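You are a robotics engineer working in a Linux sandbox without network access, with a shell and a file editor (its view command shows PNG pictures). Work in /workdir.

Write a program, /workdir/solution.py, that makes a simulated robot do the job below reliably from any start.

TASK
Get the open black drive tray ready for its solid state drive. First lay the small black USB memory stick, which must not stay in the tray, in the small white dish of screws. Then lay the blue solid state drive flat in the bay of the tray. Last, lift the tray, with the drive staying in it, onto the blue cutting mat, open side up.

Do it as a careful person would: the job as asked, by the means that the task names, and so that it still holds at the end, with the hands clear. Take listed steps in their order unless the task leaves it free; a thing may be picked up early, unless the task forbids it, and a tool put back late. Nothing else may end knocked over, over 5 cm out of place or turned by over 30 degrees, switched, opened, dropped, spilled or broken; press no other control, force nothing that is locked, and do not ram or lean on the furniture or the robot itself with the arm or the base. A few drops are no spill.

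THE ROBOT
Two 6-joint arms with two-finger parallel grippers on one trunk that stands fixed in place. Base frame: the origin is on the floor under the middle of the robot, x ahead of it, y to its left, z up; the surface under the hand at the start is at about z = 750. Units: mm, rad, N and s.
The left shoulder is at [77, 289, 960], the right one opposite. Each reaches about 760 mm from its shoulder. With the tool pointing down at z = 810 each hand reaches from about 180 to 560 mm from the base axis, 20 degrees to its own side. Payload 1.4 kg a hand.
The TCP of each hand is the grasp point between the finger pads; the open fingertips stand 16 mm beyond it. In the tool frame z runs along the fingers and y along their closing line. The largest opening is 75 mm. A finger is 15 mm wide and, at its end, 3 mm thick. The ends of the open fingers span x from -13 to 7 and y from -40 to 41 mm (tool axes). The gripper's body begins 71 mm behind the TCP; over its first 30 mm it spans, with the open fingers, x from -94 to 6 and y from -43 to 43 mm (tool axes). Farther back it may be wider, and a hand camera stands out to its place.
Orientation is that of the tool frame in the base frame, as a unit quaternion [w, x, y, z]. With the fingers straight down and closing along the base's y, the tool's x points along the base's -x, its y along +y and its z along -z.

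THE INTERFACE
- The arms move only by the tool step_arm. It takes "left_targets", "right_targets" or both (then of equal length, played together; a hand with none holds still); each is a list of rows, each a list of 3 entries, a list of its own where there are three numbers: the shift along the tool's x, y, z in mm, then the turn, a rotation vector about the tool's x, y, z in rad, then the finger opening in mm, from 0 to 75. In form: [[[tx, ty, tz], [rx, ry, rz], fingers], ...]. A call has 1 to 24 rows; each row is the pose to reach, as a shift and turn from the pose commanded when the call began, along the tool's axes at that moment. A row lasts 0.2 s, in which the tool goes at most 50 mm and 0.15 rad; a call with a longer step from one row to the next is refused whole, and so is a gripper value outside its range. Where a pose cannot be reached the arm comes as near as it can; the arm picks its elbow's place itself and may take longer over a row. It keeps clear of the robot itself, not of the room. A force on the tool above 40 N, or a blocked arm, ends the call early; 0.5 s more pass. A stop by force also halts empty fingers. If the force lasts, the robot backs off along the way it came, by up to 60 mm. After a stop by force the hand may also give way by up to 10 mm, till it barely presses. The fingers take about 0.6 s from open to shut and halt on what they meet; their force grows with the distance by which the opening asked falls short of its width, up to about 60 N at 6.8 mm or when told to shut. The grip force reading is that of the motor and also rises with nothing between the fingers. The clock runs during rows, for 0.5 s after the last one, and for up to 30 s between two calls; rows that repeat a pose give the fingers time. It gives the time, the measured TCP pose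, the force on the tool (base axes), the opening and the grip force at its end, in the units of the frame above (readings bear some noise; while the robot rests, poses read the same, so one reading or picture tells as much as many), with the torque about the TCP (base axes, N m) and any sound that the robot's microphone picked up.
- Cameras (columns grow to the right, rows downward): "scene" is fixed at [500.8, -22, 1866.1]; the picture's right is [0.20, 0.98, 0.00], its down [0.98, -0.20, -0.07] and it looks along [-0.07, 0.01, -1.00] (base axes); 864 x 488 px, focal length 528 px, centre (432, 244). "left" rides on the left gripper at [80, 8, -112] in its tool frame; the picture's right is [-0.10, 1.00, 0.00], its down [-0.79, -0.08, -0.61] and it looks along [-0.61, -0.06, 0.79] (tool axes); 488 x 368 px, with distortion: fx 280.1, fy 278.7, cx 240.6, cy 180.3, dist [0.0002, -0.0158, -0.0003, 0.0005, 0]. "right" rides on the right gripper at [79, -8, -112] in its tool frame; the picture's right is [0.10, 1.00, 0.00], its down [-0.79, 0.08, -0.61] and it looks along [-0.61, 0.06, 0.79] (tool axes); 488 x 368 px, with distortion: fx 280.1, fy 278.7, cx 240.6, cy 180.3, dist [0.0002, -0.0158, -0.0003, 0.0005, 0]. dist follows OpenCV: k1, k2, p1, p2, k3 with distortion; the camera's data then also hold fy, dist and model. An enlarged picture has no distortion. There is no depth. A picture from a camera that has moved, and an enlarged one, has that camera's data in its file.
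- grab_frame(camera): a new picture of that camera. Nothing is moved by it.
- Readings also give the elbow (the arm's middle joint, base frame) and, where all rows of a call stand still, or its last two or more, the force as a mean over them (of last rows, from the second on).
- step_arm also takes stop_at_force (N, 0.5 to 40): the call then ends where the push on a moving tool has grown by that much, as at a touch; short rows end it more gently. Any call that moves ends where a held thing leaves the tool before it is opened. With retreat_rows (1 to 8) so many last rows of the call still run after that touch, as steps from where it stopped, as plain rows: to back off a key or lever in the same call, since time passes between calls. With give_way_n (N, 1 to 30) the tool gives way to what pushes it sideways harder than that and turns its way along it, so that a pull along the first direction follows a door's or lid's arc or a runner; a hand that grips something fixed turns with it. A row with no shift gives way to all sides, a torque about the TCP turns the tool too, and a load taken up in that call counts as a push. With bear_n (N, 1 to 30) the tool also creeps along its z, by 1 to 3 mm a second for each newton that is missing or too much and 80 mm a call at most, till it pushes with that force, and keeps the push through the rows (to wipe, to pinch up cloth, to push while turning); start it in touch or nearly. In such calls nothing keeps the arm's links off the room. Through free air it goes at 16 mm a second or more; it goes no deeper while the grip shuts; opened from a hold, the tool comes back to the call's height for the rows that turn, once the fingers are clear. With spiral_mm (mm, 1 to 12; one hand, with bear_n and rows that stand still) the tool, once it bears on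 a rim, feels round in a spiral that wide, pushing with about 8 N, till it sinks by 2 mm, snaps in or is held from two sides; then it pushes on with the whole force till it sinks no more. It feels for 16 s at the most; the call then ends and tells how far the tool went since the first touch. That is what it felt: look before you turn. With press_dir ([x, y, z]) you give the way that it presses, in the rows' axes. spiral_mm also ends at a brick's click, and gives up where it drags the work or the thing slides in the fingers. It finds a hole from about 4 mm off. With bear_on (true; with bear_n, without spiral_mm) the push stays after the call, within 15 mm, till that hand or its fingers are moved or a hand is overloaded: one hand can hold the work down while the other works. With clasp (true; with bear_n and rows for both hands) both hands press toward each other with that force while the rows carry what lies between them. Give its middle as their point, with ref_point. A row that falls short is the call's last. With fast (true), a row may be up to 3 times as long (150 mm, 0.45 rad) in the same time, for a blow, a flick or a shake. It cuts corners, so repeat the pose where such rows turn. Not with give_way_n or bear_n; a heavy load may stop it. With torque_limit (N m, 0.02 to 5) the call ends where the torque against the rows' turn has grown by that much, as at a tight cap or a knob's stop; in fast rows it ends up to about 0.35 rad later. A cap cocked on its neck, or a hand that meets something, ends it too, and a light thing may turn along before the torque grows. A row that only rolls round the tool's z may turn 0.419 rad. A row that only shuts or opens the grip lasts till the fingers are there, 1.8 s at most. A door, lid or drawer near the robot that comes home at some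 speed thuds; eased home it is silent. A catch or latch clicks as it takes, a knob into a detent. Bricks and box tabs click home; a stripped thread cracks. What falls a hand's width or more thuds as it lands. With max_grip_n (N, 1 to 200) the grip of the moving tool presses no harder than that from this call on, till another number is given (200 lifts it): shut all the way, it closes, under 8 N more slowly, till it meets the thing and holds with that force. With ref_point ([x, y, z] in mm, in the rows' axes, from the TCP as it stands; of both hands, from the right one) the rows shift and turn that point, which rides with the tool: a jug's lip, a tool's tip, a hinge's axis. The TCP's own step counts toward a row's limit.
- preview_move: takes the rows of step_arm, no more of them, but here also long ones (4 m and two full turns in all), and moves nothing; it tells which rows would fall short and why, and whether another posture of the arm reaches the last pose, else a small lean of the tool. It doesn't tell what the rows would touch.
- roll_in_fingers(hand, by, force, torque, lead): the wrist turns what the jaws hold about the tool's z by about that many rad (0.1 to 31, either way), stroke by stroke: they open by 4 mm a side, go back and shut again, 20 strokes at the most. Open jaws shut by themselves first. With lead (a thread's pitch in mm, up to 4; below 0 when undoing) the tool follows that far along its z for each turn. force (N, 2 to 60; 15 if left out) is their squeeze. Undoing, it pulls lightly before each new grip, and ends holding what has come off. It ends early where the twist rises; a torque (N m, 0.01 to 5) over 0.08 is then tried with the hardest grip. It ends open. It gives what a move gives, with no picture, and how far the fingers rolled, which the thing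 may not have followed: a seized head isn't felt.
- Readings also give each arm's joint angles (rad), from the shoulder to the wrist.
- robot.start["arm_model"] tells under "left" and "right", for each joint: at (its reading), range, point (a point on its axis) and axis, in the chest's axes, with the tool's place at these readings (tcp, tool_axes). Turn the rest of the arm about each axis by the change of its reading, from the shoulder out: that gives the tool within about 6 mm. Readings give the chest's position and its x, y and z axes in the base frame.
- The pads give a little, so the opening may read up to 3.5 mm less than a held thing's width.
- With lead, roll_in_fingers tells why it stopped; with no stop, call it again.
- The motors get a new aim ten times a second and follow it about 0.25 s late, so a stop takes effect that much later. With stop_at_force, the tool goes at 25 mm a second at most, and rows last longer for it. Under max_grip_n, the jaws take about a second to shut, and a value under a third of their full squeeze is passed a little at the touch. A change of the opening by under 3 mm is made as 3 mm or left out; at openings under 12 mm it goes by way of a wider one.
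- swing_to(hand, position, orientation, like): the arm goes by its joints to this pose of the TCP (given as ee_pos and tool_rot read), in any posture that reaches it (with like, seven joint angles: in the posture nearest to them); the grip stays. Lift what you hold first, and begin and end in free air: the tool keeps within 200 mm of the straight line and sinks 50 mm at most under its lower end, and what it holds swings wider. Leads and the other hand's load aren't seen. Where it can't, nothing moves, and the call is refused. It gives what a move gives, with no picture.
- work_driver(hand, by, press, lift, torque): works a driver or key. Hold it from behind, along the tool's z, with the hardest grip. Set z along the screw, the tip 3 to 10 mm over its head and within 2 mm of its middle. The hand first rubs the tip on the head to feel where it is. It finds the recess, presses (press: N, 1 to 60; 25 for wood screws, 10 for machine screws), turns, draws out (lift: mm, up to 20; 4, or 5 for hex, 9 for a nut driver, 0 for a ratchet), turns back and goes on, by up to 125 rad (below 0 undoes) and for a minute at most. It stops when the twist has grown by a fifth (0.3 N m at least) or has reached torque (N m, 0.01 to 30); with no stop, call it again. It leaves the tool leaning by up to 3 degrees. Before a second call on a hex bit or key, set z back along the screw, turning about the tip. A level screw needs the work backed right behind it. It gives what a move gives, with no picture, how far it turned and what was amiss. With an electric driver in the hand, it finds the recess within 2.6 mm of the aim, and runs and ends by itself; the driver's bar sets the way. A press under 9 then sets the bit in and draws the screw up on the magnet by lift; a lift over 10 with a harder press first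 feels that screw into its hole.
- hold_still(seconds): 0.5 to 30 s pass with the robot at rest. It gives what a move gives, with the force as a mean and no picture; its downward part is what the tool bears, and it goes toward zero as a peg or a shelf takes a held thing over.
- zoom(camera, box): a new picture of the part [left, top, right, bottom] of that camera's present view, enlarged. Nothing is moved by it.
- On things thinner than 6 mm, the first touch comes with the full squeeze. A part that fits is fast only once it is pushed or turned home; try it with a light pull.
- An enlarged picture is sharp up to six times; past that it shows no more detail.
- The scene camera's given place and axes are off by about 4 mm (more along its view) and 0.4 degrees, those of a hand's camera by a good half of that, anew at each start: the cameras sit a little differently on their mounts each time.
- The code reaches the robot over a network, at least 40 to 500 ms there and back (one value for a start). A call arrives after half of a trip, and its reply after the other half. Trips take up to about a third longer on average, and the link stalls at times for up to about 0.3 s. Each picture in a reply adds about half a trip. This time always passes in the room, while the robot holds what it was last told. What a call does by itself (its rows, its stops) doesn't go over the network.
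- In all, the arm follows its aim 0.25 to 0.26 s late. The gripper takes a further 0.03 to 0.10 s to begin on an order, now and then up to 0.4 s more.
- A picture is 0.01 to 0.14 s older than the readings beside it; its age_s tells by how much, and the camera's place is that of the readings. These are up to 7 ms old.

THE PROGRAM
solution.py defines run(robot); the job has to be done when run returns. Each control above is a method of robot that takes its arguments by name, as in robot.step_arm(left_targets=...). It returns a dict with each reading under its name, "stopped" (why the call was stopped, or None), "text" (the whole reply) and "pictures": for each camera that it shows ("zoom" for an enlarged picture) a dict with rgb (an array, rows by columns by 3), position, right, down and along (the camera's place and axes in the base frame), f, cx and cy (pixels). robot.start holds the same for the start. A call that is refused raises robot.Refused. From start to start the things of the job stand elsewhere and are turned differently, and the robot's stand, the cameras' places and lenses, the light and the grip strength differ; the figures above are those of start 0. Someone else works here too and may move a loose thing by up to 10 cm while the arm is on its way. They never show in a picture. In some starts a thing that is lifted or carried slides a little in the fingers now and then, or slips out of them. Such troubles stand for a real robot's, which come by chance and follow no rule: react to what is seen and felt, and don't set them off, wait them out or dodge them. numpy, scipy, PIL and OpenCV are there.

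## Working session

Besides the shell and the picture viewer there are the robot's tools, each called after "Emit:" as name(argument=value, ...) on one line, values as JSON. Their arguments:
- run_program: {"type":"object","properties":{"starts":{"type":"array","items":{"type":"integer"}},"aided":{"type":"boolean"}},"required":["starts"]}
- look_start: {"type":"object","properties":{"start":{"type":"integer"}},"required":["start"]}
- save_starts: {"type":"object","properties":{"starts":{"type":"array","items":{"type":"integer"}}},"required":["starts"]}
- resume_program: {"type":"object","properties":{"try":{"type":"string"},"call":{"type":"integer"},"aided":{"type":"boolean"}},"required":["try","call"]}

Start 0 reads:
time: 0.0
left_ee_pos: [312.1, 116.4, 978.3]
left_tool_rot: [0.001, 0.002, 1.0, -0.005]
left_ft_force: [-0.2, 0.1, 0.8]
left_moment: [-0.02, 0.01, 0.05]
left_finger_gap: 75.1
left_finger_force: 0.1
left_joint angles: [0.552, 0.284, 0.0, 1.504, 1.344, 1.564, 0.548]
left_elbow: [140.2, 251.1, 1212.9]
right_ee_pos: [322.6, -90.9, 965.0]
right_tool_rot: [0.005, -0.001, 1.0, 0.001]
right_ft_force: [-0.2, 0.4, 0.1]
right_moment: [0.01, -0.03, -0.01]
right_finger_gap: 75.1
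right_finger_force: 0.0
right_joint angles: [0.602, 0.375, 0.0, 1.436, 1.321, 1.576, 0.6]
right_elbow: [155.9, -234.1, 1206.0]
chest position: [0.0, 0.1, 960.1]
chest axes: [[1.0, -0.0002, 0.0], [0.0002, 1.0, 0.0], [0.0, 0.0, 1.0]]
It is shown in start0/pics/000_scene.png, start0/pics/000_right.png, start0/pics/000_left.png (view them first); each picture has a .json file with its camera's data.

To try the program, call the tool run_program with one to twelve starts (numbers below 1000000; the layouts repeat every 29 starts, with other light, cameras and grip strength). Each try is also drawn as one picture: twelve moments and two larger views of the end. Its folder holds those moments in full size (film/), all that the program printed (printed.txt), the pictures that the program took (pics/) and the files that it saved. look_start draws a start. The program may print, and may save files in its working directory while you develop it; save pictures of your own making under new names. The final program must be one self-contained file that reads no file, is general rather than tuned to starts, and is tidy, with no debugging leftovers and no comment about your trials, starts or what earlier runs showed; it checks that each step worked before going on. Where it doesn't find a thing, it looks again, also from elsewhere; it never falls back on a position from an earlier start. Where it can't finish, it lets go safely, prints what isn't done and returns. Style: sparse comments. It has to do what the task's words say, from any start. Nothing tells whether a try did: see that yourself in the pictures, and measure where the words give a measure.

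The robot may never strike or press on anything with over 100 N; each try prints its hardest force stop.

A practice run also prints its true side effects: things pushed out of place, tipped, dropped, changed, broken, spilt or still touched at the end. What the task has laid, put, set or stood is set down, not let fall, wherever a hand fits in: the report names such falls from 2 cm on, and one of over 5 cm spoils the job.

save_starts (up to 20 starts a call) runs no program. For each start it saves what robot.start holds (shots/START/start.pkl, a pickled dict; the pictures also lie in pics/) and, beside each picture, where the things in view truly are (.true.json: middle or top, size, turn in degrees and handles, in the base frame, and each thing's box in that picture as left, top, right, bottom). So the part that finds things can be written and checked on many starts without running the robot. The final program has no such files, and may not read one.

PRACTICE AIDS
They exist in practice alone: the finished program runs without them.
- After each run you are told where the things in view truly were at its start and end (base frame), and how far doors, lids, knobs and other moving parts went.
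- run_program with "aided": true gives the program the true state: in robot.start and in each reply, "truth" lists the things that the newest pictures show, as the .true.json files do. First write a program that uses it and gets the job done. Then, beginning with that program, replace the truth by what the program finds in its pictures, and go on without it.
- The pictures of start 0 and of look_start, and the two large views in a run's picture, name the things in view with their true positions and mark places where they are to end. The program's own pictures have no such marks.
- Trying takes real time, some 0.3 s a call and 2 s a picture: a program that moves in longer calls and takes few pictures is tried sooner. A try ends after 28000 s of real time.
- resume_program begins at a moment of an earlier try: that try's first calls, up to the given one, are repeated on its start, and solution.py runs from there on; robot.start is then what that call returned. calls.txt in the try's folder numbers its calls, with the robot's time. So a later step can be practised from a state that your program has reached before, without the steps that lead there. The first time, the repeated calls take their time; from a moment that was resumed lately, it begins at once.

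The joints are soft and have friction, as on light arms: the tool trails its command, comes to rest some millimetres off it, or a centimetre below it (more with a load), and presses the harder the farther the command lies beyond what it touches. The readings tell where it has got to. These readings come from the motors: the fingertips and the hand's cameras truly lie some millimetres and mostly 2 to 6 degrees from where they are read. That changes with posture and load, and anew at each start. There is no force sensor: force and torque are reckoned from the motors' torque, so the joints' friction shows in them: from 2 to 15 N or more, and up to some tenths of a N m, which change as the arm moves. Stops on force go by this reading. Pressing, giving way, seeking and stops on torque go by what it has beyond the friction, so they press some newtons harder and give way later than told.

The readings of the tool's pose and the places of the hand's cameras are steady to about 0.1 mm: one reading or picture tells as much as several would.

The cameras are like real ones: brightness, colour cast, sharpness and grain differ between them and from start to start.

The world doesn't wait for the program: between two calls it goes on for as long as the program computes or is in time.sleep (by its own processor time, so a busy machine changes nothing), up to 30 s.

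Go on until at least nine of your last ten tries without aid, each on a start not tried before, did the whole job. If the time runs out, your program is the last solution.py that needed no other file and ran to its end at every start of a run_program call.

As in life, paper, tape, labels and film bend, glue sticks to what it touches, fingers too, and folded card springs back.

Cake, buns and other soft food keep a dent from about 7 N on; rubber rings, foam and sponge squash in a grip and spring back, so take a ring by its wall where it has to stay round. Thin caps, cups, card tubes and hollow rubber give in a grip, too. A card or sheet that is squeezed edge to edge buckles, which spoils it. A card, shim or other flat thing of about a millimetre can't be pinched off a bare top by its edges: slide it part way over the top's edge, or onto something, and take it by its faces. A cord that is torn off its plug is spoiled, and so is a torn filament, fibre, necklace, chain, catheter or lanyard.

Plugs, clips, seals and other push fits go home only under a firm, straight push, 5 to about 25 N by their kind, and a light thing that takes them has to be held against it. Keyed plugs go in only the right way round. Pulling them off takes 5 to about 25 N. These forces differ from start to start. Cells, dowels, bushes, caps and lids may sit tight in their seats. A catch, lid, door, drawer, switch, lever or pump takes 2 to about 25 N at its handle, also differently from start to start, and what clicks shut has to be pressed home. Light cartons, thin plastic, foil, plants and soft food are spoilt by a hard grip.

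```bash
cd /workdir; ls -laR . | head -50; cat start0/pics/*.json; nproc; free -g; python3 -c "import cv2, scipy, numpy; print(cv2.__version__, scipy.__version__, numpy.__version__)"; pip list 2>/dev/null
```

```text
.:
total 16
drwxr-xr-x  4 agent agent 4096 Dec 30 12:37 .
drwxr-xr-x 22 root  root  4096 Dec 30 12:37 ..
drwxr-xr-x  2 agent agent 4096 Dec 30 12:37 pics
drwxr-xr-x  3 agent agent 4096 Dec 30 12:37 start0

./pics:
total 8
drwxr-xr-x 2 agent agent 4096 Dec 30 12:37 .
drwxr-xr-x 4 agent agent 4096 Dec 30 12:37 ..

./start0:
total 12
drwxr-xr-x 3 agent agent 4096 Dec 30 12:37 .
drwxr-xr-x 4 agent agent 4096 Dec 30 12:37 ..
drwxr-xr-x 2 agent agent 4096 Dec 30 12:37 pics

./start0/pics:
total 1040
drwxr-xr-x 2 agent agent   4096 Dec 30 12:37 .
drwxr-xr-x 3 agent agent   4096 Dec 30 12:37 ..
-rw-r--r-- 1 agent agent    277 Jan  1  1970 000_left.json
-rw-r--r-- 1 agent agent 219052 Jan  1  1970 000_left.png
-rw-r--r-- 1 agent agent    273 Jan  1  1970 000_right.json
-rw-r--r-- 1 agent agent 239898 Jan  1  1970 000_right.png
-rw-r--r-- 1 agent agent    193 Jan  1  1970 000_scene.json
-rw-r--r-- 1 agent agent 581510 Jan  1  1970 000_scene.png
{"position": [232.5, 125.0, 1090.1], "right": [0.1019, 0.9947, -0.0091], "down": [0.7847, -0.0748, 0.6153], "along": [0.6114, -0.0698, -0.7882], "f": 280.1, "cx": 240.6, "cy": 180.3, "fy": 278.7, "dist": [0.0002, -0.0158, -0.0003, 0.0005, 0], "model": "radial", "age_s": 0.039}{"position": [242.0, -98.4, 1076.0], "right": [-0.0988, 0.9951, 0.0009], "down": [0.7802, 0.0769, 0.6208], "along": [0.6177, 0.062, -0.784], "f": 280.1, "cx": 240.6, "cy": 180.3, "fy": 278.7, "dist": [0.0002, -0.0158, -0.0003, 0.0005, 0], "model": "radial", "age_s": 0.024}{"position": [500.8, -22.0, 1866.1], "right": [0.2024, 0.9793, 0.0], "down": [0.9769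, -0.2019, -0.0694], "along": [-0.068, 0.014, -0.9976], "f": 527.7, "cx": 432.0, "cy": 244.0, "age_s": 0.111}2
               total        used        free      shared  buff/cache   available
Mem:               3           0           3           0           0           3
Swap:              0           0           0
4.12.0 1.16.1 2.3.5
```

View /workdir/start0/pics/000_scene.png

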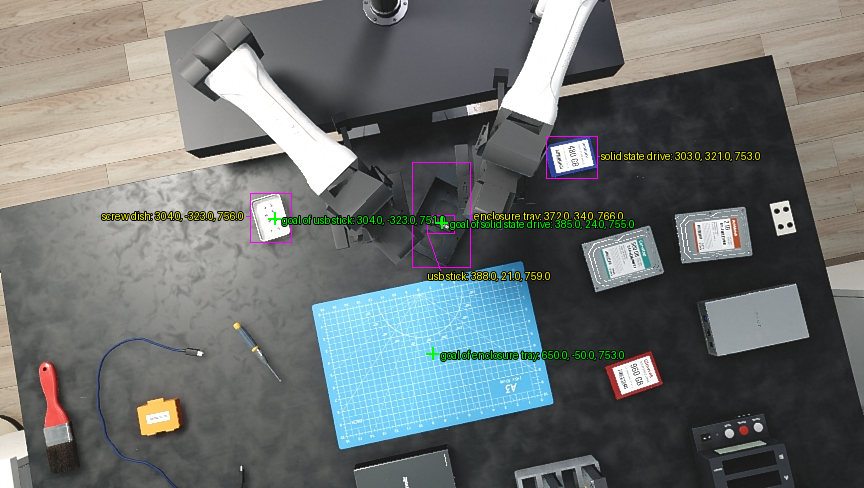

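View /workdir/start0/pics/000_right.png

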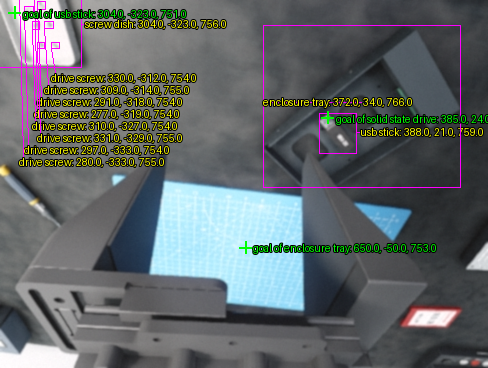

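View /workdir/start0/pics/000_left.png

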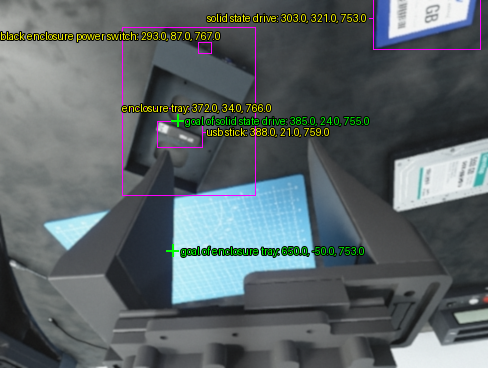

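Emit:
save_starts(starts=[0,1,2,3,4,5,6,7,8,9,10,11,12,13,14,15,16,17,18,19])

```text
shots/0: start.pkl, pics/000_scene.true.json, pics/000_right.true.json, pics/000_left.true.json
shots/1: start.pkl, pics/000_scene.true.json, pics/000_right.true.json, pics/000_left.true.json
shots/2: start.pkl, pics/000_scene.true.json, pics/000_right.true.json, pics/000_left.true.json
shots/3: start.pkl, pics/000_scene.true.json, pics/000_right.true.json, pics/000_left.true.json
shots/4: start.pkl, pics/000_scene.true.json, pics/000_right.true.json, pics/000_left.true.json
shots/5: start.pkl, pics/000_scene.true.json, pics/000_right.true.json, pics/000_left.true.json
shots/6: start.pkl, pics/000_scene.true.json, pics/000_right.true.json, pics/000_left.true.json
shots/7: start.pkl, pics/000_scene.true.json, pics/000_right.true.json, pics/000_left.true.json
shots/8: start.pkl, pics/000_scene.true.json, pics/000_right.true.json, pics/000_left.true.json
shots/9: start.pkl, pics/000_scene.true.json, pics/000_right.true.json, pics/000_left.true.json
shots/10: start.pkl, pics/000_scene.true.json, pics/000_right.true.json, pics/000_left.true.json
shots/11: start.pkl, pics/000_scene.true.json, pics/000_right.true.json, pics/000_left.true.json
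shots/12: start.pkl, pics/000_scene.true.json, pics/000_right.true.json, pics/000_left.true.json
shots/13: start.pkl, pics/000_scene.true.json, pics/000_right.true.json, pics/000_left.true.json
shots/14: start.pkl, pics/000_scene.true.json, pics/000_right.true.json, pics/000_left.true.json
shots/15: start.pkl, pics/000_scene.true.json, pics/000_right.true.json, pics/000_left.true.json
shots/16: start.pkl, pics/000_scene.true.json, pics/000_right.true.json, pics/000_left.true.json
shots/17: start.pkl, pics/000_scene.true.json, pics/000_right.true.json, pics/000_left.true.json
shots/18: start.pkl, pics/000_scene.true.json, pics/000_right.true.json, pics/000_left.true.json
shots/19: start.pkl, pics/000_scene.true.json, pics/000_right.true.json, pics/000_left.true.json
```

```bash
cd /workdir; ls -R shots | head -40; cat shots/0/pics/*.true.json
```

```text
shots:
0
1
10
11
12
13
14
15
16
17
18
19
2
3
4
5
6
7
8
9

shots/0:
pics
start.pkl

shots/0/pics:
000_left.json
000_left.png
000_left.true.json
000_right.json
000_right.png
000_right.true.json
000_scene.json
000_scene.png
000_scene.true.json

shots/1:
pics
start.pkl
{"time_s": 0.0, "things": [{"name": "usb stick", "centre": [388.0, 21.0, 759.0], "size": [58.0, 18.0, 9.0], "yaw": -129.0, "tilt": 0, "foot_top_z": [755.0, 764.0], "box": [157, 121, 202, 147]}, {"name": "white screw dish", "top": [304.0, -323.0, 751.0], "size": [86.0, 60.0], "yaw": -174.0}, {"name": "solid state drive", "centre": [303.0, 321.0, 753.0], "size": [100.0, 70.0, 7.0], "yaw": -89.0, "tilt": 0, "foot_top_z": [750.0, 757.0], "box": [373, -13, 480, 49]}, {"name": "black enclosure tray bay", "top": [385.0, 24.0, 755.0], "size": [153.0, 102.0], "yaw": 141.0}, {"name": "enclosure tray", "centre": [372.0, 34.0, 766.0], "size": [189.0, 106.0, 31.0], "yaw":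 141.0, "tilt": 0, "foot_top_z": [750.0, 781.0], "box": [122, 27, 255, 195]}, {"name": "blue cutting mat", "top": [650.0, -50.0, 753.0], "size": [420.0, 270.0], "yaw": -90.0}, {"name": "black enclosure power switch", "centre": [293.0, 87.0, 767.0], "handles": [[292.0, 89.0, 767.0]], "moves": "turns", "axis": [0.0, 0.0, 1.0], "pivot": [294.0, 87.0, 767.0], "now": -12.0, "shut_open": [-12.0, 12.0], "box": [198, 42, 211, 53]}, {"name": "drive screw", "centre": [330.0, -312.0, 754.0], "size": [6.0, 6.0, 6.0], "yaw": -65.0, "tilt": 77, "foot_top_z": [749.0, 758.0]}, {"name": "drive screw", "centre": [309.0, -314.0, 755.0], "size": [6.0, 6.0, 6.0], "yaw": -136.0, "tilt": 180, "foot_top_z": [752.0, 758.0]}, {"name": "drive screw", "centre": [291.0, -318.0, 754.0], "size": [6.0, 6.0, 6.0], "yaw": 81.0, "tilt": 77, "foot_top_z": [749.0, 758.0]}, {"name": "drive screw", "centre": [277.0, -319.0, 754.0], "size": [6.0, 6.0, 6.0], "yaw": -38.0, "tilt": 77, "foot_top_z": [749.0, 758.0]}, {"name": "screw dish", "centre": [304.0, -323.0, 756.0], "size": [90.0, 64.0, 13.0], "yaw": -174.0, "tilt": 0, "foot_top_z": [750.0, 763.0]}, {"name": "drive screw", "centre": [310.0, -327.0, 754.0], "size": [6.0, 6.0, 6.0], "yaw": 28.0, "tilt": 77, "foot_top_z": [749.0, 758.0]}, {"name": "drive screw", "centre": [331.0, -329.0, 755.0], "size": [6.0, 6.0, 6.0], "yaw": -147.0, "tilt": 180, "foot_top_z": [752.0, 758.0]}, {"name": "drive screw", "centre": [297.0, -333.0, 754.0], "size": [6.0, 6.0, 6.0], "yaw": 39.0, "tilt": 77, "foot_top_z": [749.0, 758.0]}, {"name": "drive screw", "centre": [280.0, -333.0, 755.0], "size": [6.0, 6.0, 6.0], "yaw": -86.0, "tilt": 180, "foot_top_z": [752.0, 758.0]}]}{"time_s": 0.0, "things": [{"name": "usb stick", "centre": [388.0, 21.0, 759.0], "size": [58.0, 18.0, 9.0], "yaw":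 -129.0, "tilt": 0, "foot_top_z": [755.0, 764.0], "box": [319, 113, 356, 153]}, {"name": "white screw dish", "top": [304.0, -323.0, 751.0], "size": [86.0, 60.0], "yaw": -174.0}, {"name": "solid state drive", "centre": [303.0, 321.0, 753.0], "size": [100.0, 70.0, 7.0], "yaw": -89.0, "tilt": 0, "foot_top_z": [750.0, 757.0]}, {"name": "black enclosure tray bay", "top": [385.0, 24.0, 755.0], "size": [153.0, 102.0], "yaw": 141.0}, {"name": "enclosure tray", "centre": [372.0, 34.0, 766.0], "size": [189.0, 106.0, 31.0], "yaw": 141.0, "tilt": 0, "foot_top_z": [750.0, 781.0], "box": [263, 25, 460, 187]}, {"name": "blue cutting mat", "top": [650.0, -50.0, 753.0], "size": [420.0, 270.0], "yaw": -90.0}, {"name": "black enclosure power switch", "centre": [293.0, 87.0, 767.0], "handles": [[292.0, 89.0, 767.0]], "moves": "turns", "axis": [0.0, 0.0, 1.0], "pivot": [294.0, 87.0, 767.0], "now": -12.0, "shut_open": [-12.0, 12.0]}, {"name": "drive screw", "centre": [330.0, -312.0, 754.0], "size": [6.0, 6.0, 6.0], "yaw": -65.0, "tilt": 77, "foot_top_z": [749.0, 758.0], "box": [51, 42, 59, 48]}, {"name": "drive screw", "centre": [309.0, -314.0, 755.0], "size": [6.0, 6.0, 6.0], "yaw": -136.0, "tilt": 180, "foot_top_z": [752.0, 758.0], "box": [44, 21, 53, 28]}, {"name": "drive screw", "centre": [291.0, -318.0, 754.0], "size": [6.0, 6.0, 6.0], "yaw": 81.0, "tilt": 77, "foot_top_z": [749.0, 758.0], "box": [37, 1, 45, 9]}, {"name": "drive screw", "centre": [277.0, -319.0, 754.0], "size": [6.0, 6.0, 6.0], "yaw": -38.0, "tilt": 77, "foot_top_z": [749.0, 758.0], "box": [34, -12, 40, -7]}, {"name": "screw dish", "centre": [304.0, -323.0, 756.0], "size": [90.0, 64.0, 13.0], "yaw": -174.0, "tilt": 0, "foot_top_z": [750.0, 763.0], "box": [-9, -13, 81, 67]}, {"name": "drive screw", "centre": [310.0, -327.0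, 754.0], "size": [6.0, 6.0, 6.0], "yaw": 28.0, "tilt": 77, "foot_top_z": [749.0, 758.0], "box": [32, 21, 39, 29]}, {"name": "drive screw", "centre": [331.0, -329.0, 755.0], "size": [6.0, 6.0, 6.0], "yaw": -147.0, "tilt": 180, "foot_top_z": [752.0, 758.0], "box": [37, 42, 44, 48]}, {"name": "drive screw", "centre": [297.0, -333.0, 754.0], "size": [6.0, 6.0, 6.0], "yaw": 39.0, "tilt": 77, "foot_top_z": [749.0, 758.0], "box": [24, 6, 33, 13]}, {"name": "drive screw", "centre": [280.0, -333.0, 755.0], "size": [6.0, 6.0, 6.0], "yaw": -86.0, "tilt": 180, "foot_top_z": [752.0, 758.0], "box": [19, -11, 28, -5]}]}{"time_s": 0.0, "things": [{"name": "usb stick", "centre": [388.0, 21.0, 759.0], "size": [58.0, 18.0, 9.0], "yaw": -129.0, "tilt": 0, "foot_top_z": [755.0, 764.0], "box": [427, 215, 454, 233]}, {"name": "white screw dish", "top": [304.0, -323.0, 751.0], "size": [86.0, 60.0], "yaw": -174.0}, {"name": "solid state drive", "centre": [303.0, 321.0, 753.0], "size": [100.0, 70.0, 7.0], "yaw": -89.0, "tilt": 0, "foot_top_z": [750.0, 757.0], "box": [546, 136, 597, 178]}, {"name": "black enclosure tray bay", "top": [385.0, 24.0, 755.0], "size": [153.0, 102.0], "yaw": 141.0}, {"name": "enclosure tray", "centre": [372.0, 34.0, 766.0], "size": [189.0, 106.0, 31.0], "yaw": 141.0, "tilt": 0, "foot_top_z": [750.0, 781.0], "box": [412, 162, 470, 267]}, {"name": "blue cutting mat", "top": [650.0, -50.0, 753.0], "size": [420.0, 270.0], "yaw": -90.0}, {"name": "black enclosure power switch", "centre": [293.0, 87.0, 767.0], "handles": [[292.0, 89.0, 767.0]], "moves": "turns", "axis": [0.0, 0.0, 1.0], "pivot": [294.0, 87.0, 767.0], "now": -12.0, "shut_open": [-12.0, 12.0]}, {"name": "drive screw", "centre": [330.0, -312.0, 754.0], "size": [6.0, 6.0, 6.0], "yaw": -65.0, "tilt": 77, "foot_top_z":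 [749.0, 758.0]}, {"name": "drive screw", "centre": [309.0, -314.0, 755.0], "size": [6.0, 6.0, 6.0], "yaw": -136.0, "tilt": 180, "foot_top_z": [752.0, 758.0]}, {"name": "drive screw", "centre": [291.0, -318.0, 754.0], "size": [6.0, 6.0, 6.0], "yaw": 81.0, "tilt": 77, "foot_top_z": [749.0, 758.0]}, {"name": "drive screw", "centre": [277.0, -319.0, 754.0], "size": [6.0, 6.0, 6.0], "yaw": -38.0, "tilt": 77, "foot_top_z": [749.0, 758.0]}, {"name": "screw dish", "centre": [304.0, -323.0, 756.0], "size": [90.0, 64.0, 13.0], "yaw": -174.0, "tilt": 0, "foot_top_z": [750.0, 763.0], "box": [250, 193, 291, 242]}, {"name": "drive screw", "centre": [310.0, -327.0, 754.0], "size": [6.0, 6.0, 6.0], "yaw": 28.0, "tilt": 77, "foot_top_z": [749.0, 758.0]}, {"name": "drive screw", "centre": [331.0, -329.0, 755.0], "size": [6.0, 6.0, 6.0], "yaw": -147.0, "tilt": 180, "foot_top_z": [752.0, 758.0]}, {"name": "drive screw", "centre": [297.0, -333.0, 754.0], "size": [6.0, 6.0, 6.0], "yaw": 39.0, "tilt": 77, "foot_top_z": [749.0, 758.0]}, {"name": "drive screw", "centre": [280.0, -333.0, 755.0], "size": [6.0, 6.0, 6.0], "yaw": -86.0, "tilt": 180, "foot_top_z": [752.0, 758.0]}]}
```

Emit:
save_starts(starts=[20,21,22,23,24,25,26,27,28,29,30,31])

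```text
shots/20: start.pkl, pics/000_scene.true.json, pics/000_right.true.json, pics/000_left.true.json
shots/21: start.pkl, pics/000_scene.true.json, pics/000_right.true.json, pics/000_left.true.json
shots/22: start.pkl, pics/000_scene.true.json, pics/000_right.true.json, pics/000_left.true.json
shots/23: start.pkl, pics/000_scene.true.json, pics/000_right.true.json, pics/000_left.true.json
shots/24: start.pkl, pics/000_scene.true.json, pics/000_right.true.json, pics/000_left.true.json
shots/25: start.pkl, pics/000_scene.true.json, pics/000_right.true.json, pics/000_left.true.json
shots/26: start.pkl, pics/000_scene.true.json, pics/000_right.true.json, pics/000_left.true.json
shots/27: start.pkl, pics/000_scene.true.json, pics/000_right.true.json, pics/000_left.true.json
shots/28: start.pkl, pics/000_scene.true.json, pics/000_right.true.json, pics/000_left.true.json
shots/29: start.pkl, pics/000_scene.true.json, pics/000_right.true.json, pics/000_left.true.json
shots/30: start.pkl, pics/000_scene.true.json, pics/000_right.true.json, pics/000_left.true.json
shots/31: start.pkl, pics/000_scene.true.json, pics/000_right.true.json, pics/000_left.true.json
```

```bash
cd /workdir; python3 -c "
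import pickle, json
import numpy as np
s=pickle.load(open('shots/0/start.pkl','rb'))
for k,v in s.items():
    if k=='pictures':
        for c,p in v.items():
            print(c,{a:(b.shape if a=='rgb' else b) for a,b in p.items()})
    else: print(k,':',v)
"
python3 - <<'E'
import json,pickle
for i in range(32):
    t=json.load(open(f'/workdir/shots/{i}/pics/000_scene.true.json'))['things']
    print('---',i)
    for x in t:
        if x['name'] in('drive screw','white screw dish','black enclosure power switch'): continue
        print('  ',x['name'],x.get('centre',x.get('top')),x.get('size'),x.get('yaw'),x.get('tilt',''))
E
```

```text
stopped : None
text : time: 0.0
left_ee_pos: [312.1, 116.4, 978.3]
left_tool_rot: [0.001, 0.002, 1.0, -0.005]
left_ft_force: [-0.2, 0.1, 0.8]
left_moment: [-0.02, 0.01, 0.05]
left_finger_gap: 75.1
left_finger_force: 0.1
left_joint angles: [0.552, 0.284, 0.0, 1.504, 1.344, 1.564, 0.548]
left_elbow: [140.2, 251.1, 1212.9]
right_ee_pos: [322.6, -90.9, 965.0]
right_tool_rot: [0.005, -0.001, 1.0, 0.001]
right_ft_force: [-0.2, 0.4, 0.1]
right_moment: [0.01, -0.03, -0.01]
right_finger_gap: 75.1
right_finger_force: 0.0
right_joint angles: [0.602, 0.375, 0.0, 1.436, 1.321, 1.576, 0.6]
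right_elbow: [155.9, -234.1, 1206.0]
chest position: [0.0, 0.1, 960.1]
chest axes: [[1.0, -0.0002, 0.0], [0.0002, 1.0, 0.0], [0.0, 0.0, 1.0]]
time : 0.0
left_ee_pos : [312.1, 116.4, 978.3]
left_tool_rot : [0.001, 0.002, 1.0, -0.005]
left_ft_force : [-0.2, 0.1, 0.8]
left_moment : [-0.02, 0.01, 0.05]
left_finger_gap : 75.1
left_finger_force : 0.1
left_joint angles : [0.552, 0.284, 0.0, 1.504, 1.344, 1.564, 0.548]
left_elbow : [140.2, 251.1, 1212.9]
right_ee_pos : [322.6, -90.9, 965.0]
right_tool_rot : [0.005, -0.001, 1.0, 0.001]
right_ft_force : [-0.2, 0.4, 0.1]
right_moment : [0.01, -0.03, -0.01]
right_finger_gap : 75.1
right_finger_force : 0.0
right_joint angles : [0.602, 0.375, 0.0, 1.436, 1.321, 1.576, 0.6]
right_elbow : [155.9, -234.1, 1206.0]
chest position : [0.0, 0.1, 960.1]
chest axes : [[1.0, -0.0002, 0.0], [0.0002, 1.0, 0.0], [0.0, 0.0, 1.0]]
scene {'position': array([ 500.8,  -22. , 1866.1]), 'right': array([0.2024, 0.9793, 0.    ]), 'down': array([ 0.9769, -0.2019, -0.0694]), 'along': array([-0.068 ,  0.014 , -0.9976]), 'f': 527.7, 'cx': 432.0, 'cy': 244.0, 'age_s': 0.111, 'rgb': (488, 864, 3)}
right {'position': array([ 242. ,  -98.4, 1076. ]), 'right': array([-9.880e-02,  9.951e-01,  9.000e-04]), 'down': array([0.7802, 0.0769, 0.6208]), 'along': array([ 0.6177,  0.062 , -0.784 ]), 'f': 280.1, 'cx': 240.6, 'cy': 180.3, 'fy': 278.7, 'dist': array([ 0.0002, -0.0158, -0.0003,  0.0005,  0.    ]), 'model': 'radial', 'age_s': 0.024, 'rgb': (368, 488, 3)}
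left {'position': array([ 232.5,  125. , 1090.1]), 'right': array([ 0.1019,  0.9947, -0.0091]), 'down': array([ 0.7847, -0.0748,  0.6153]), 'along': array([ 0.6114, -0.0698, -0.7882]), 'f': 280.1, 'cx': 240.6, 'cy': 180.3, 'fy': 278.7, 'dist': array([ 0.0002, -0.0158, -0.0003,  0.0005,  0.    ]), 'model': 'radial', 'age_s': 0.039, 'rgb': (368, 488, 3)}
arm_model : {'left': {'at': [0.5517, 0.28519, 0.0, 1.5043, 1.3446, 1.56347, 0.54821], 'range': [[-2.58309, 3.01942], [-1.53589, 2.05949], [0.0, 0.0], [0.03491, 3.05433], [-1.53589, 1.53589], [0.03491, 3.10669], [-2.05949, 2.05949]], 'point': [[60.0, 300.0, -40.9], [77.0, 289.5, 0.0], [77.0, 289.5, 0.0], [140.3, 250.6, 253.3], [355.0, 118.4, 258.7], [389.2, 97.4, 185.0], [355.6, 117.8, 149.4]], 'axis': [[0.0, 0.0, -1.0], [0.5241, 0.8516, 0.0], [0.0, 0.0, 0.0], [0.5241, 0.8516, 0.0], [0.5241, 0.8516, 0.0], [0.8516, -0.5241, 0.0074], [-0.0025, 0.0101, 0.9999]], 'slides': [False, False, False, False, False, False, False], 'tcp': [311.9, 116.6, 18.3], 'tool_axes': [[-1.0, 0.0036, -0.0025], [0.0036, 0.9999, -0.0101], [0.0025, -0.0101, -0.9999]]}, 'right': {'at': [0.60144, 0.37507, 0.0, 1.43623, 1.32069, 1.57586, 0.59952], 'range': [[-2.58309, 3.01942], [-1.53589, 2.05949], [0.0, 0.0], [0.03491, 3.05433], [-1.53589, 1.53589], [0.03491, 3.10669], [-2.05949, 2.05949]], 'point': [[60.0, -300.0, -40.9], [76.5, -288.7, 0.0], [76.5, -288.7, 0.0], [156.2, -233.9, 245.6], [364.2, -91.2, 245.5], [397.4, -68.5, 171.9], [365.2, -90.8, 136.2]], 'axis': [[0.0, 0.0, 1.0], [-0.5659, 0.8245, 0.0], [0.0, 0.0, 0.0], [-0.5659, 0.8245, 0.0], [-0.5659, 0.8245, 0.0], [-0.8245, -0.5658, -0.0095], [0.0107, 0.0012, -0.9999]], 'slides': [False, False, False, False, False, False, False], 'tcp': [322.6, -90.7, 4.8], 'tool_axes': [[-0.9999, -0.0019, -0.0107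], [-0.0019, 1.0, 0.0012], [0.0107, 0.0012, -0.9999]]}}
--- 0
   usb stick [388.0, 21.0, 759.0] [58.0, 18.0, 9.0] -129.0 0
   solid state drive [303.0, 321.0, 753.0] [100.0, 70.0, 7.0] -89.0 0
   black enclosure tray bay [385.0, 24.0, 755.0] [153.0, 102.0] 141.0 
   enclosure tray [372.0, 34.0, 766.0] [189.0, 106.0, 31.0] 141.0 0
   blue cutting mat [650.0, -50.0, 753.0] [420.0, 270.0] -90.0 
   screw dish [304.0, -323.0, 756.0] [90.0, 64.0, 13.0] -174.0 0
--- 1
   usb stick [264.0, 64.0, 759.0] [58.0, 18.0, 9.0] -177.0 0
   solid state drive [381.0, 328.0, 753.0] [100.0, 70.0, 7.0] -178.0 0
   black enclosure tray bay [264.0, 68.0, 755.0] [153.0, 102.0] 93.0 
   enclosure tray [263.0, 84.0, 766.0] [189.0, 106.0, 31.0] 93.0 0
   blue cutting mat [650.0, 0.0, 753.0] [420.0, 270.0] -90.0 
   screw dish [342.0, -90.0, 756.0] [90.0, 64.0, 13.0] 144.0 0
   hard drive [535.0, 425.0, 763.0] [147.0, 102.0, 26.0] -86.0 0
--- 2
   usb stick [408.0, 51.0, 759.0] [58.0, 18.0, 9.0] 11.0 0
   solid state drive [370.0, 234.0, 753.0] [100.0, 70.0, 7.0] -31.0 0
   black enclosure tray bay [409.0, 47.0, 755.0] [153.0, 102.0] -79.0 
   enclosure tray [412.0, 31.0, 766.0] [189.0, 106.0, 31.0] -79.0 0
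   blue cutting mat [700.0, -100.0, 753.0] [420.0, 270.0] -90.0 
   screw dish [480.0, -195.0, 756.0] [90.0, 64.0, 13.0] 168.0 0
   hard drive [585.0, 325.0, 763.0] [147.0, 102.0, 26.0] -86.0 0
--- 3
   usb stick [431.0, 59.0, 759.0] [58.0, 18.0, 9.0] -8.0 0
   solid state drive [317.0, 294.0, 753.0] [100.0, 70.0, 7.0] -108.0 0
   black enclosure tray bay [430.0, 55.0, 755.0] [153.0, 102.0] -98.0 
   enclosure tray [428.0, 39.0, 766.0] [189.0, 106.0, 31.0] -98.0 0
   blue cutting mat [650.0, 0.0, 753.0] [420.0, 270.0] -90.0 
   screw dish [275.0, -235.0, 756.0] [90.0, 64.0, 13.0] -20.0 0
   hard drive [535.0, 425.0, 763.0] [147.0, 102.0, 26.0] -86.0 0
   cutting mat [649.0, 1.0, 751.0] [449.0, 300.0, 3.0] -90.0 0
--- 4
   usb stick [285.0, -69.0, 759.0] [58.0, 18.0, 9.0] 142.0 0
   solid state drive [292.0, 202.0, 753.0] [100.0, 70.0, 7.0] -51.0 0
   black enclosure tray bay [287.0, -66.0, 755.0] [153.0, 102.0] 52.0 
   enclosure tray [297.0, -53.0, 766.0] [189.0, 106.0, 31.0] 52.0 0
   blue cutting mat [650.0, -100.0, 753.0] [420.0, 270.0] -90.0 
   screw dish [366.0, -305.0, 756.0] [90.0, 64.0, 13.0] -79.0 0
--- 5
   usb stick [320.0, -24.0, 759.0] [58.0, 18.0, 9.0] -35.0 0
   solid state drive [225.0, 139.0, 753.0] [100.0, 70.0, 7.0] 111.0 0
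   black enclosure tray bay [318.0, -27.0, 755.0] [153.0, 102.0] -125.0 
   enclosure tray [309.0, -40.0, 766.0] [189.0, 106.0, 31.0] -125.0 0
   blue cutting mat [650.0, -50.0, 753.0] [420.0, 270.0] -90.0 
   screw dish [284.0, -288.0, 756.0] [90.0, 64.0, 13.0] 59.0 0
--- 6
   usb stick [288.0, -10.0, 759.0] [58.0, 18.0, 9.0] 106.0 0
   solid state drive [347.0, 326.0, 753.0] [100.0, 70.0, 7.0] 51.0 0
   black enclosure tray bay [291.0, -8.0, 755.0] [153.0, 102.0] 16.0 
   enclosure tray [307.0, -4.0, 766.0] [189.0, 106.0, 31.0] 16.0 0
   blue cutting mat [650.0, -50.0, 753.0] [420.0, 270.0] -90.0 
   screw dish [338.0, -349.0, 756.0] [90.0, 64.0, 13.0] 10.0 0
   hard drive [535.0, 375.0, 763.0] [147.0, 102.0, 26.0] -86.0 0
   cutting mat [649.0, -49.0, 751.0] [449.0, 300.0, 3.0] -90.0 0
   screwdriver [574.0, -398.0, 757.0] [152.0, 15.0, 15.0] -153.0 15
--- 7
   usb stick [344.0, -55.0, 759.0] [58.0, 18.0, 9.0] 118.0 0
   solid state drive [213.0, 172.0, 753.0] [100.0, 70.0, 7.0] 90.0 0
   black enclosure tray bay [348.0, -54.0, 755.0] [153.0, 102.0] 28.0 
   enclosure tray [362.0, -46.0, 766.0] [189.0, 106.0, 31.0] 28.0 0
   blue cutting mat [650.0, -50.0, 753.0] [420.0, 270.0] -90.0 
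   screw dish [405.0, -212.0, 756.0] [90.0, 64.0, 13.0] 105.0 0
   hard drive [535.0, 375.0, 763.0] [147.0, 102.0, 26.0] -86.0 0
   cutting mat [649.0, -49.0, 751.0] [449.0, 300.0, 3.0] -90.0 0
   screwdriver [574.0, -398.0, 757.0] [152.0, 15.0, 15.0] -153.0 15
--- 8
   usb stick [389.0, 44.0, 759.0] [58.0, 18.0, 9.0] 90.0 0
   solid state drive [482.0, 228.0, 753.0] [100.0, 70.0, 7.0] -75.0 0
   black enclosure tray bay [393.0, 44.0, 755.0] [153.0, 102.0] 0.0 
   enclosure tray [409.0, 44.0, 766.0] [189.0, 106.0, 31.0] 0.0 0
   blue cutting mat [700.0, -50.0, 753.0] [420.0, 270.0] -90.0 
   screw dish [366.0, -159.0, 756.0] [90.0, 64.0, 13.0] 43.0 0
   hard drive [585.0, 375.0, 763.0] [147.0, 102.0, 26.0] -86.0 0
   cutting mat [699.0, -49.0, 751.0] [449.0, 300.0, 3.0] -90.0 0
--- 9
   usb stick [377.0, -47.0, 759.0] [58.0, 18.0, 9.0] -55.0 0
   solid state drive [326.0, 329.0, 753.0] [100.0, 70.0, 7.0] -85.0 0
   black enclosure tray bay [374.0, -49.0, 755.0] [153.0, 102.0] -145.0 
   enclosure tray [361.0, -58.0, 766.0] [189.0, 106.0, 31.0] -145.0 0
   blue cutting mat [650.0, -50.0, 753.0] [420.0, 270.0] -90.0 
   screw dish [265.0, -219.0, 756.0] [90.0, 64.0, 13.0] -17.0 0
   hard drive [535.0, 375.0, 763.0] [147.0, 102.0, 26.0] -86.0 0
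   cutting mat [649.0, -49.0, 751.0] [449.0, 300.0, 3.0] -90.0 0
--- 10
   usb stick [305.0, -40.0, 759.0] [58.0, 18.0, 9.0] 64.0 0
   solid state drive [383.0, 165.0, 753.0] [100.0, 70.0, 7.0] -19.0 0
   black enclosure tray bay [308.0, -42.0, 755.0] [153.0, 102.0] -26.0 
   enclosure tray [323.0, -49.0, 766.0] [189.0, 106.0, 31.0] -26.0 0
   blue cutting mat [600.0, -50.0, 753.0] [420.0, 270.0] -90.0 
   screw dish [275.0, -337.0, 756.0] [90.0, 64.0, 13.0] -147.0 0
   screwdriver [524.0, -398.0, 757.0] [152.0, 15.0, 15.0] -153.0 15
   square usb plug [496.0, -531.0, 756.0] [13.0, 12.0, 41.0] 160.0 90
   cutting mat [599.0, -49.0, 751.0] [449.0, 300.0, 3.0] -90.0 0
   hard drive [485.0, 375.0, 763.0] [147.0, 102.0, 26.0] -86.0 0
--- 11
   usb stick [350.0, 33.0, 759.0] [58.0, 18.0, 9.0] -156.0 0
   solid state drive [433.0, 278.0, 753.0] [100.0, 70.0, 7.0] 8.0 0
   black enclosure tray bay [349.0, 36.0, 755.0] [153.0, 102.0] 114.0 
   enclosure tray [342.0, 51.0, 766.0] [189.0, 106.0, 31.0] 114.0 0
   blue cutting mat [700.0, 0.0, 753.0] [420.0, 270.0] -90.0 
   screw dish [337.0, -138.0, 756.0] [90.0, 64.0, 13.0] 92.0 0
--- 12
   usb stick [337.0, 77.0, 759.0] [58.0, 18.0, 9.0] -75.0 0
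   solid state drive [275.0, 280.0, 753.0] [100.0, 70.0, 7.0] 48.0 0
   black enclosure tray bay [334.0, 76.0, 755.0] [153.0, 102.0] -165.0 
   enclosure tray [318.0, 72.0, 766.0] [189.0, 106.0, 31.0] -165.0 0
   blue cutting mat [650.0, 0.0, 753.0] [420.0, 270.0] -90.0 
   screw dish [268.0, -162.0, 756.0] [90.0, 64.0, 13.0] 92.0 0
   hard drive [535.0, 425.0, 763.0] [147.0, 102.0, 26.0] -86.0 0
   cutting mat [649.0, 1.0, 751.0] [449.0, 300.0, 3.0] -90.0 0
   screwdriver [574.0, -348.0, 757.0] [152.0, 15.0, 15.0] -153.0 15
--- 13
   usb stick [380.0, 113.0, 759.0] [58.0, 18.0, 9.0] 98.0 0
   solid state drive [341.0, 297.0, 753.0] [100.0, 70.0, 7.0] 56.0 0
   black enclosure tray bay [384.0, 114.0, 755.0] [153.0, 102.0] 8.0 
   enclosure tray [400.0, 116.0, 766.0] [189.0, 106.0, 31.0] 8.0 0
   blue cutting mat [700.0, 0.0, 753.0] [420.0, 270.0] -90.0 
   screw dish [365.0, -209.0, 756.0] [90.0, 64.0, 13.0] 90.0 0
   hard drive [585.0, 425.0, 763.0] [147.0, 102.0, 26.0] -86.0 0
--- 14
   usb stick [283.0, 36.0, 759.0] [58.0, 18.0, 9.0] 119.0 0
   solid state drive [284.0, 343.0, 753.0] [100.0, 70.0, 7.0] -33.0 0
   black enclosure tray bay [286.0, 38.0, 755.0] [153.0, 102.0] 29.0 
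   enclosure tray [300.0, 46.0, 766.0] [189.0, 106.0, 31.0] 29.0 0
   blue cutting mat [650.0, 0.0, 753.0] [420.0, 270.0] -90.0 
   screw dish [288.0, -241.0, 756.0] [90.0, 64.0, 13.0] -172.0 0
   hard drive [535.0, 425.0, 763.0] [147.0, 102.0, 26.0] -86.0 0
--- 15
   usb stick [387.0, -59.0, 759.0] [58.0, 18.0, 9.0] 21.0 0
   solid state drive [367.0, 110.0, 753.0] [100.0, 70.0, 7.0] -72.0 0
   black enclosure tray bay [388.0, -63.0, 755.0] [153.0, 102.0] -69.0 
   enclosure tray [394.0, -78.0, 766.0] [189.0, 106.0, 31.0] -69.0 0
   blue cutting mat [700.0, -100.0, 753.0] [420.0, 270.0] -90.0 
   screw dish [329.0, -287.0, 756.0] [90.0, 64.0, 13.0] 47.0 0
   screwdriver [624.0, -448.0, 757.0] [152.0, 15.0, 15.0] -153.0 15
--- 16
   usb stick [350.0, -39.0, 759.0] [58.0, 18.0, 9.0] -27.0 0
   solid state drive [339.0, 265.0, 753.0] [100.0, 70.0, 7.0] 171.0 0
   black enclosure tray bay [348.0, -43.0, 755.0] [153.0, 102.0] -117.0 
   enclosure tray [341.0, -57.0, 766.0] [189.0, 106.0, 31.0] -117.0 0
   blue cutting mat [600.0, -100.0, 753.0] [420.0, 270.0] -90.0 
   screw dish [383.0, -287.0, 756.0] [90.0, 64.0, 13.0] 17.0 0
   screwdriver [524.0, -448.0, 757.0] [152.0, 15.0, 15.0] -153.0 15
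   cutting mat [599.0, -99.0, 751.0] [449.0, 300.0, 3.0] -90.0 0
   hard drive [485.0, 325.0, 763.0] [147.0, 102.0, 26.0] -86.0 0
--- 17
   usb stick [305.0, 50.0, 759.0] [58.0, 18.0, 9.0] 118.0 0
   solid state drive [385.0, 337.0, 753.0] [100.0, 70.0, 7.0] 46.0 0
   black enclosure tray bay [309.0, 51.0, 755.0] [153.0, 102.0] 28.0 
   enclosure tray [323.0, 59.0, 766.0] [189.0, 106.0, 31.0] 28.0 0
   blue cutting mat [650.0, 0.0, 753.0] [420.0, 270.0] -90.0 
   screw dish [419.0, -265.0, 756.0] [90.0, 64.0, 13.0] 143.0 0
   screwdriver [574.0, -348.0, 757.0] [152.0, 15.0, 15.0] -153.0 15
--- 18
   usb stick [316.0, -70.0, 759.0] [58.0, 18.0, 9.0] -109.0 0
   solid state drive [336.0, 233.0, 753.0] [100.0, 70.0, 7.0] -28.0 0
   black enclosure tray bay [312.0, -68.0, 755.0] [153.0, 102.0] 161.0 
   enclosure tray [297.0, -63.0, 766.0] [189.0, 106.0, 31.0] 161.0 0
   blue cutting mat [650.0, -50.0, 753.0] [420.0, 270.0] -90.0 
   screw dish [383.0, -267.0, 756.0] [90.0, 64.0, 13.0] -116.0 0
   screwdriver [574.0, -398.0, 757.0] [152.0, 15.0, 15.0] -153.0 15
   cutting mat [649.0, -49.0, 751.0] [449.0, 300.0, 3.0] -90.0 0
--- 19
   usb stick [292.0, 6.0, 759.0] [58.0, 18.0, 9.0] -172.0 0
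   solid state drive [387.0, 230.0, 753.0] [100.0, 70.0, 7.0] 17.0 0
   black enclosure tray bay [291.0, 10.0, 755.0] [153.0, 102.0] 98.0 
   enclosure tray [289.0, 26.0, 766.0] [189.0, 106.0, 31.0] 98.0 0
   blue cutting mat [650.0, 0.0, 753.0] [420.0, 270.0] -90.0 
   screw dish [375.0, -212.0, 756.0] [90.0, 64.0, 13.0] -109.0 0
   hard drive [535.0, 425.0, 763.0] [147.0, 102.0, 26.0] -86.0 0
--- 20
   usb stick [288.0, -47.0, 759.0] [58.0, 18.0, 9.0] -147.0 0
   solid state drive [417.0, 194.0, 753.0] [100.0, 70.0, 7.0] 56.0 0
   black enclosure tray bay [286.0, -44.0, 755.0] [153.0, 102.0] 123.0 
   enclosure tray [277.0, -30.0, 766.0] [189.0, 106.0, 31.0] 123.0 0
   blue cutting mat [650.0, -50.0, 753.0] [420.0, 270.0] -90.0 
   screw dish [423.0, -254.0, 756.0] [90.0, 64.0, 13.0] 101.0 0
   hard drive [535.0, 375.0, 763.0] [147.0, 102.0, 26.0] -86.0 0
   cutting mat [649.0, -49.0, 751.0] [449.0, 300.0, 3.0] -90.0 0
   screwdriver [574.0, -398.0, 757.0] [152.0, 15.0, 15.0] -153.0 15
--- 21
   usb stick [352.0, 68.0, 759.0] [58.0, 18.0, 9.0] -41.0 0
   solid state drive [260.0, 241.0, 753.0] [100.0, 70.0, 7.0] 138.0 0
   black enclosure tray bay [350.0, 65.0, 755.0] [153.0, 102.0] -131.0 
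   enclosure tray [339.0, 53.0, 766.0] [189.0, 106.0, 31.0] -131.0 0
   blue cutting mat [650.0, 0.0, 753.0] [420.0, 270.0] -90.0 
   screw dish [286.0, -154.0, 756.0] [90.0, 64.0, 13.0] -164.0 0
--- 22
   usb stick [390.0, -29.0, 759.0] [58.0, 18.0, 9.0] -34.0 0
   solid state drive [240.0, 159.0, 753.0] [100.0, 70.0, 7.0] 98.0 0
   black enclosure tray bay [388.0, -33.0, 755.0] [153.0, 102.0] -124.0 
   enclosure tray [379.0, -46.0, 766.0] [189.0, 106.0, 31.0] -124.0 0
   blue cutting mat [650.0, -50.0, 753.0] [420.0, 270.0] -90.0 
   screw dish [335.0, -323.0, 756.0] [90.0, 64.0, 13.0] 34.0 0
   cutting mat [649.0, -49.0, 751.0] [449.0, 300.0, 3.0] -90.0 0
   hard drive [535.0, 375.0, 763.0] [147.0, 102.0, 26.0] -86.0 0
   screwdriver [574.0, -398.0, 757.0] [152.0, 15.0, 15.0] -153.0 15
--- 23
   usb stick [309.0, -38.0, 759.0] [58.0, 18.0, 9.0] 60.0 0
   solid state drive [256.0, 218.0, 753.0] [100.0, 70.0, 7.0] -25.0 0
   black enclosure tray bay [312.0, -40.0, 755.0] [153.0, 102.0] -30.0 
   enclosure tray [326.0, -48.0, 766.0] [189.0, 106.0, 31.0] -30.0 0
   blue cutting mat [650.0, -100.0, 753.0] [420.0, 270.0] -90.0 
   screw dish [246.0, -306.0, 756.0] [90.0, 64.0, 13.0] -158.0 0
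   hard drive [535.0, 325.0, 763.0] [147.0, 102.0, 26.0] -86.0 0
   screwdriver [574.0, -448.0, 757.0] [152.0, 15.0, 15.0] -153.0 15
   cutting mat [649.0, -99.0, 751.0] [449.0, 300.0, 3.0] -90.0 0
--- 24
   usb stick [294.0, 74.0, 759.0] [58.0, 18.0, 9.0] 24.0 0
   solid state drive [460.0, 240.0, 753.0] [100.0, 70.0, 7.0] 109.0 0
   black enclosure tray bay [295.0, 71.0, 755.0] [153.0, 102.0] -66.0 
   enclosure tray [302.0, 56.0, 766.0] [189.0, 106.0, 31.0] -66.0 0
   blue cutting mat [700.0, 0.0, 753.0] [420.0, 270.0] -90.0 
   screw dish [430.0, -215.0, 756.0] [90.0, 64.0, 13.0] -56.0 0
--- 25
   usb stick [415.0, -56.0, 759.0] [58.0, 18.0, 9.0] -2.0 0
   solid state drive [234.0, 197.0, 753.0] [100.0, 70.0, 7.0] 60.0 0
   black enclosure tray bay [415.0, -60.0, 755.0] [153.0, 102.0] -92.0 
   enclosure tray [414.0, -76.0, 766.0] [189.0, 106.0, 31.0] -92.0 0
   blue cutting mat [650.0, -50.0, 753.0] [420.0, 270.0] -90.0 
   screw dish [294.0, -277.0, 756.0] [90.0, 64.0, 13.0] 86.0 0
   screwdriver [574.0, -398.0, 757.0] [152.0, 15.0, 15.0] -153.0 15
--- 26
   usb stick [330.0, -31.0, 759.0] [58.0, 18.0, 9.0] 43.0 0
   solid state drive [244.0, 137.0, 753.0] [100.0, 70.0, 7.0] -151.0 0
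   black enclosure tray bay [333.0, -33.0, 755.0] [153.0, 102.0] -47.0 
   enclosure tray [344.0, -45.0, 766.0] [189.0, 106.0, 31.0] -47.0 0
   blue cutting mat [650.0, -100.0, 753.0] [420.0, 270.0] -90.0 
   screw dish [383.0, -233.0, 756.0] [90.0, 64.0, 13.0] -25.0 0
   hard drive [535.0, 325.0, 763.0] [147.0, 102.0, 26.0] -86.0 0
   screwdriver [574.0, -448.0, 757.0] [152.0, 15.0, 15.0] -153.0 15
   cutting mat [649.0, -99.0, 751.0] [449.0, 300.0, 3.0] -90.0 0
--- 27
   usb stick [270.0, 19.0, 759.0] [58.0, 18.0, 9.0] -160.0 0
   solid state drive [268.0, 228.0, 753.0] [100.0, 70.0, 7.0] -147.0 0
   black enclosure tray bay [269.0, 23.0, 755.0] [153.0, 102.0] 110.0 
   enclosure tray [263.0, 38.0, 766.0] [189.0, 106.0, 31.0] 110.0 0
   blue cutting mat [650.0, -50.0, 753.0] [420.0, 270.0] -90.0 
   screw dish [315.0, -267.0, 756.0] [90.0, 64.0, 13.0] -18.0 0
--- 28
   usb stick [280.0, 8.0, 759.0] [58.0, 18.0, 9.0] 86.0 0
   solid state drive [338.0, 180.0, 753.0] [100.0, 70.0, 7.0] 131.0 0
   black enclosure tray bay [284.0, 8.0, 755.0] [153.0, 102.0] -4.0 
   enclosure tray [300.0, 7.0, 766.0] [189.0, 106.0, 31.0] -4.0 0
   blue cutting mat [650.0, -50.0, 753.0] [420.0, 270.0] -90.0 
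   screw dish [314.0, -252.0, 756.0] [90.0, 64.0, 13.0] 46.0 0
   screwdriver [574.0, -398.0, 757.0] [152.0, 15.0, 15.0] -153.0 15
   cutting mat [649.0, -49.0, 751.0] [449.0, 300.0, 3.0] -90.0 0
--- 29
   usb stick [388.0, 21.0, 759.0] [58.0, 18.0, 9.0] -129.0 0
   solid state drive [303.0, 321.0, 753.0] [100.0, 70.0, 7.0] -89.0 0
   black enclosure tray bay [385.0, 24.0, 755.0] [153.0, 102.0] 141.0 
   enclosure tray [372.0, 34.0, 766.0] [189.0, 106.0, 31.0] 141.0 0
   blue cutting mat [650.0, -50.0, 753.0] [420.0, 270.0] -90.0 
   screw dish [304.0, -323.0, 756.0] [90.0, 64.0, 13.0] -174.0 0
   hard drive [535.0, 375.0, 763.0] [147.0, 102.0, 26.0] -86.0 0
--- 30
   usb stick [264.0, 64.0, 759.0] [58.0, 18.0, 9.0] -177.0 0
   solid state drive [381.0, 328.0, 753.0] [100.0, 70.0, 7.0] -178.0 0
   black enclosure tray bay [264.0, 68.0, 755.0] [153.0, 102.0] 93.0 
   enclosure tray [263.0, 84.0, 766.0] [189.0, 106.0, 31.0] 93.0 0
   blue cutting mat [650.0, 0.0, 753.0] [420.0, 270.0] -90.0 
   screw dish [342.0, -90.0, 756.0] [90.0, 64.0, 13.0] 144.0 0
   hard drive [535.0, 425.0, 763.0] [147.0, 102.0, 26.0] -86.0 0
   cutting mat [649.0, 1.0, 751.0] [449.0, 300.0, 3.0] -90.0 0
--- 31
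   usb stick [408.0, 51.0, 759.0] [58.0, 18.0, 9.0] 11.0 0
   solid state drive [370.0, 234.0, 753.0] [100.0, 70.0, 7.0] -31.0 0
   black enclosure tray bay [409.0, 47.0, 755.0] [153.0, 102.0] -79.0 
   enclosure tray [412.0, 31.0, 766.0] [189.0, 106.0, 31.0] -79.0 0
   blue cutting mat [700.0, -100.0, 753.0] [420.0, 270.0] -90.0 
   screw dish [480.0, -195.0, 756.0] [90.0, 64.0, 13.0] 168.0 0
   hard drive [585.0, 325.0, 763.0] [147.0, 102.0, 26.0] -86.0 0
   cutting mat [699.0, -99.0, 751.0] [449.0, 300.0, 3.0] -90.0 0
   hard drive [575.0, 520.0, 763.0] [147.0, 102.0, 26.0] -95.0 0
```

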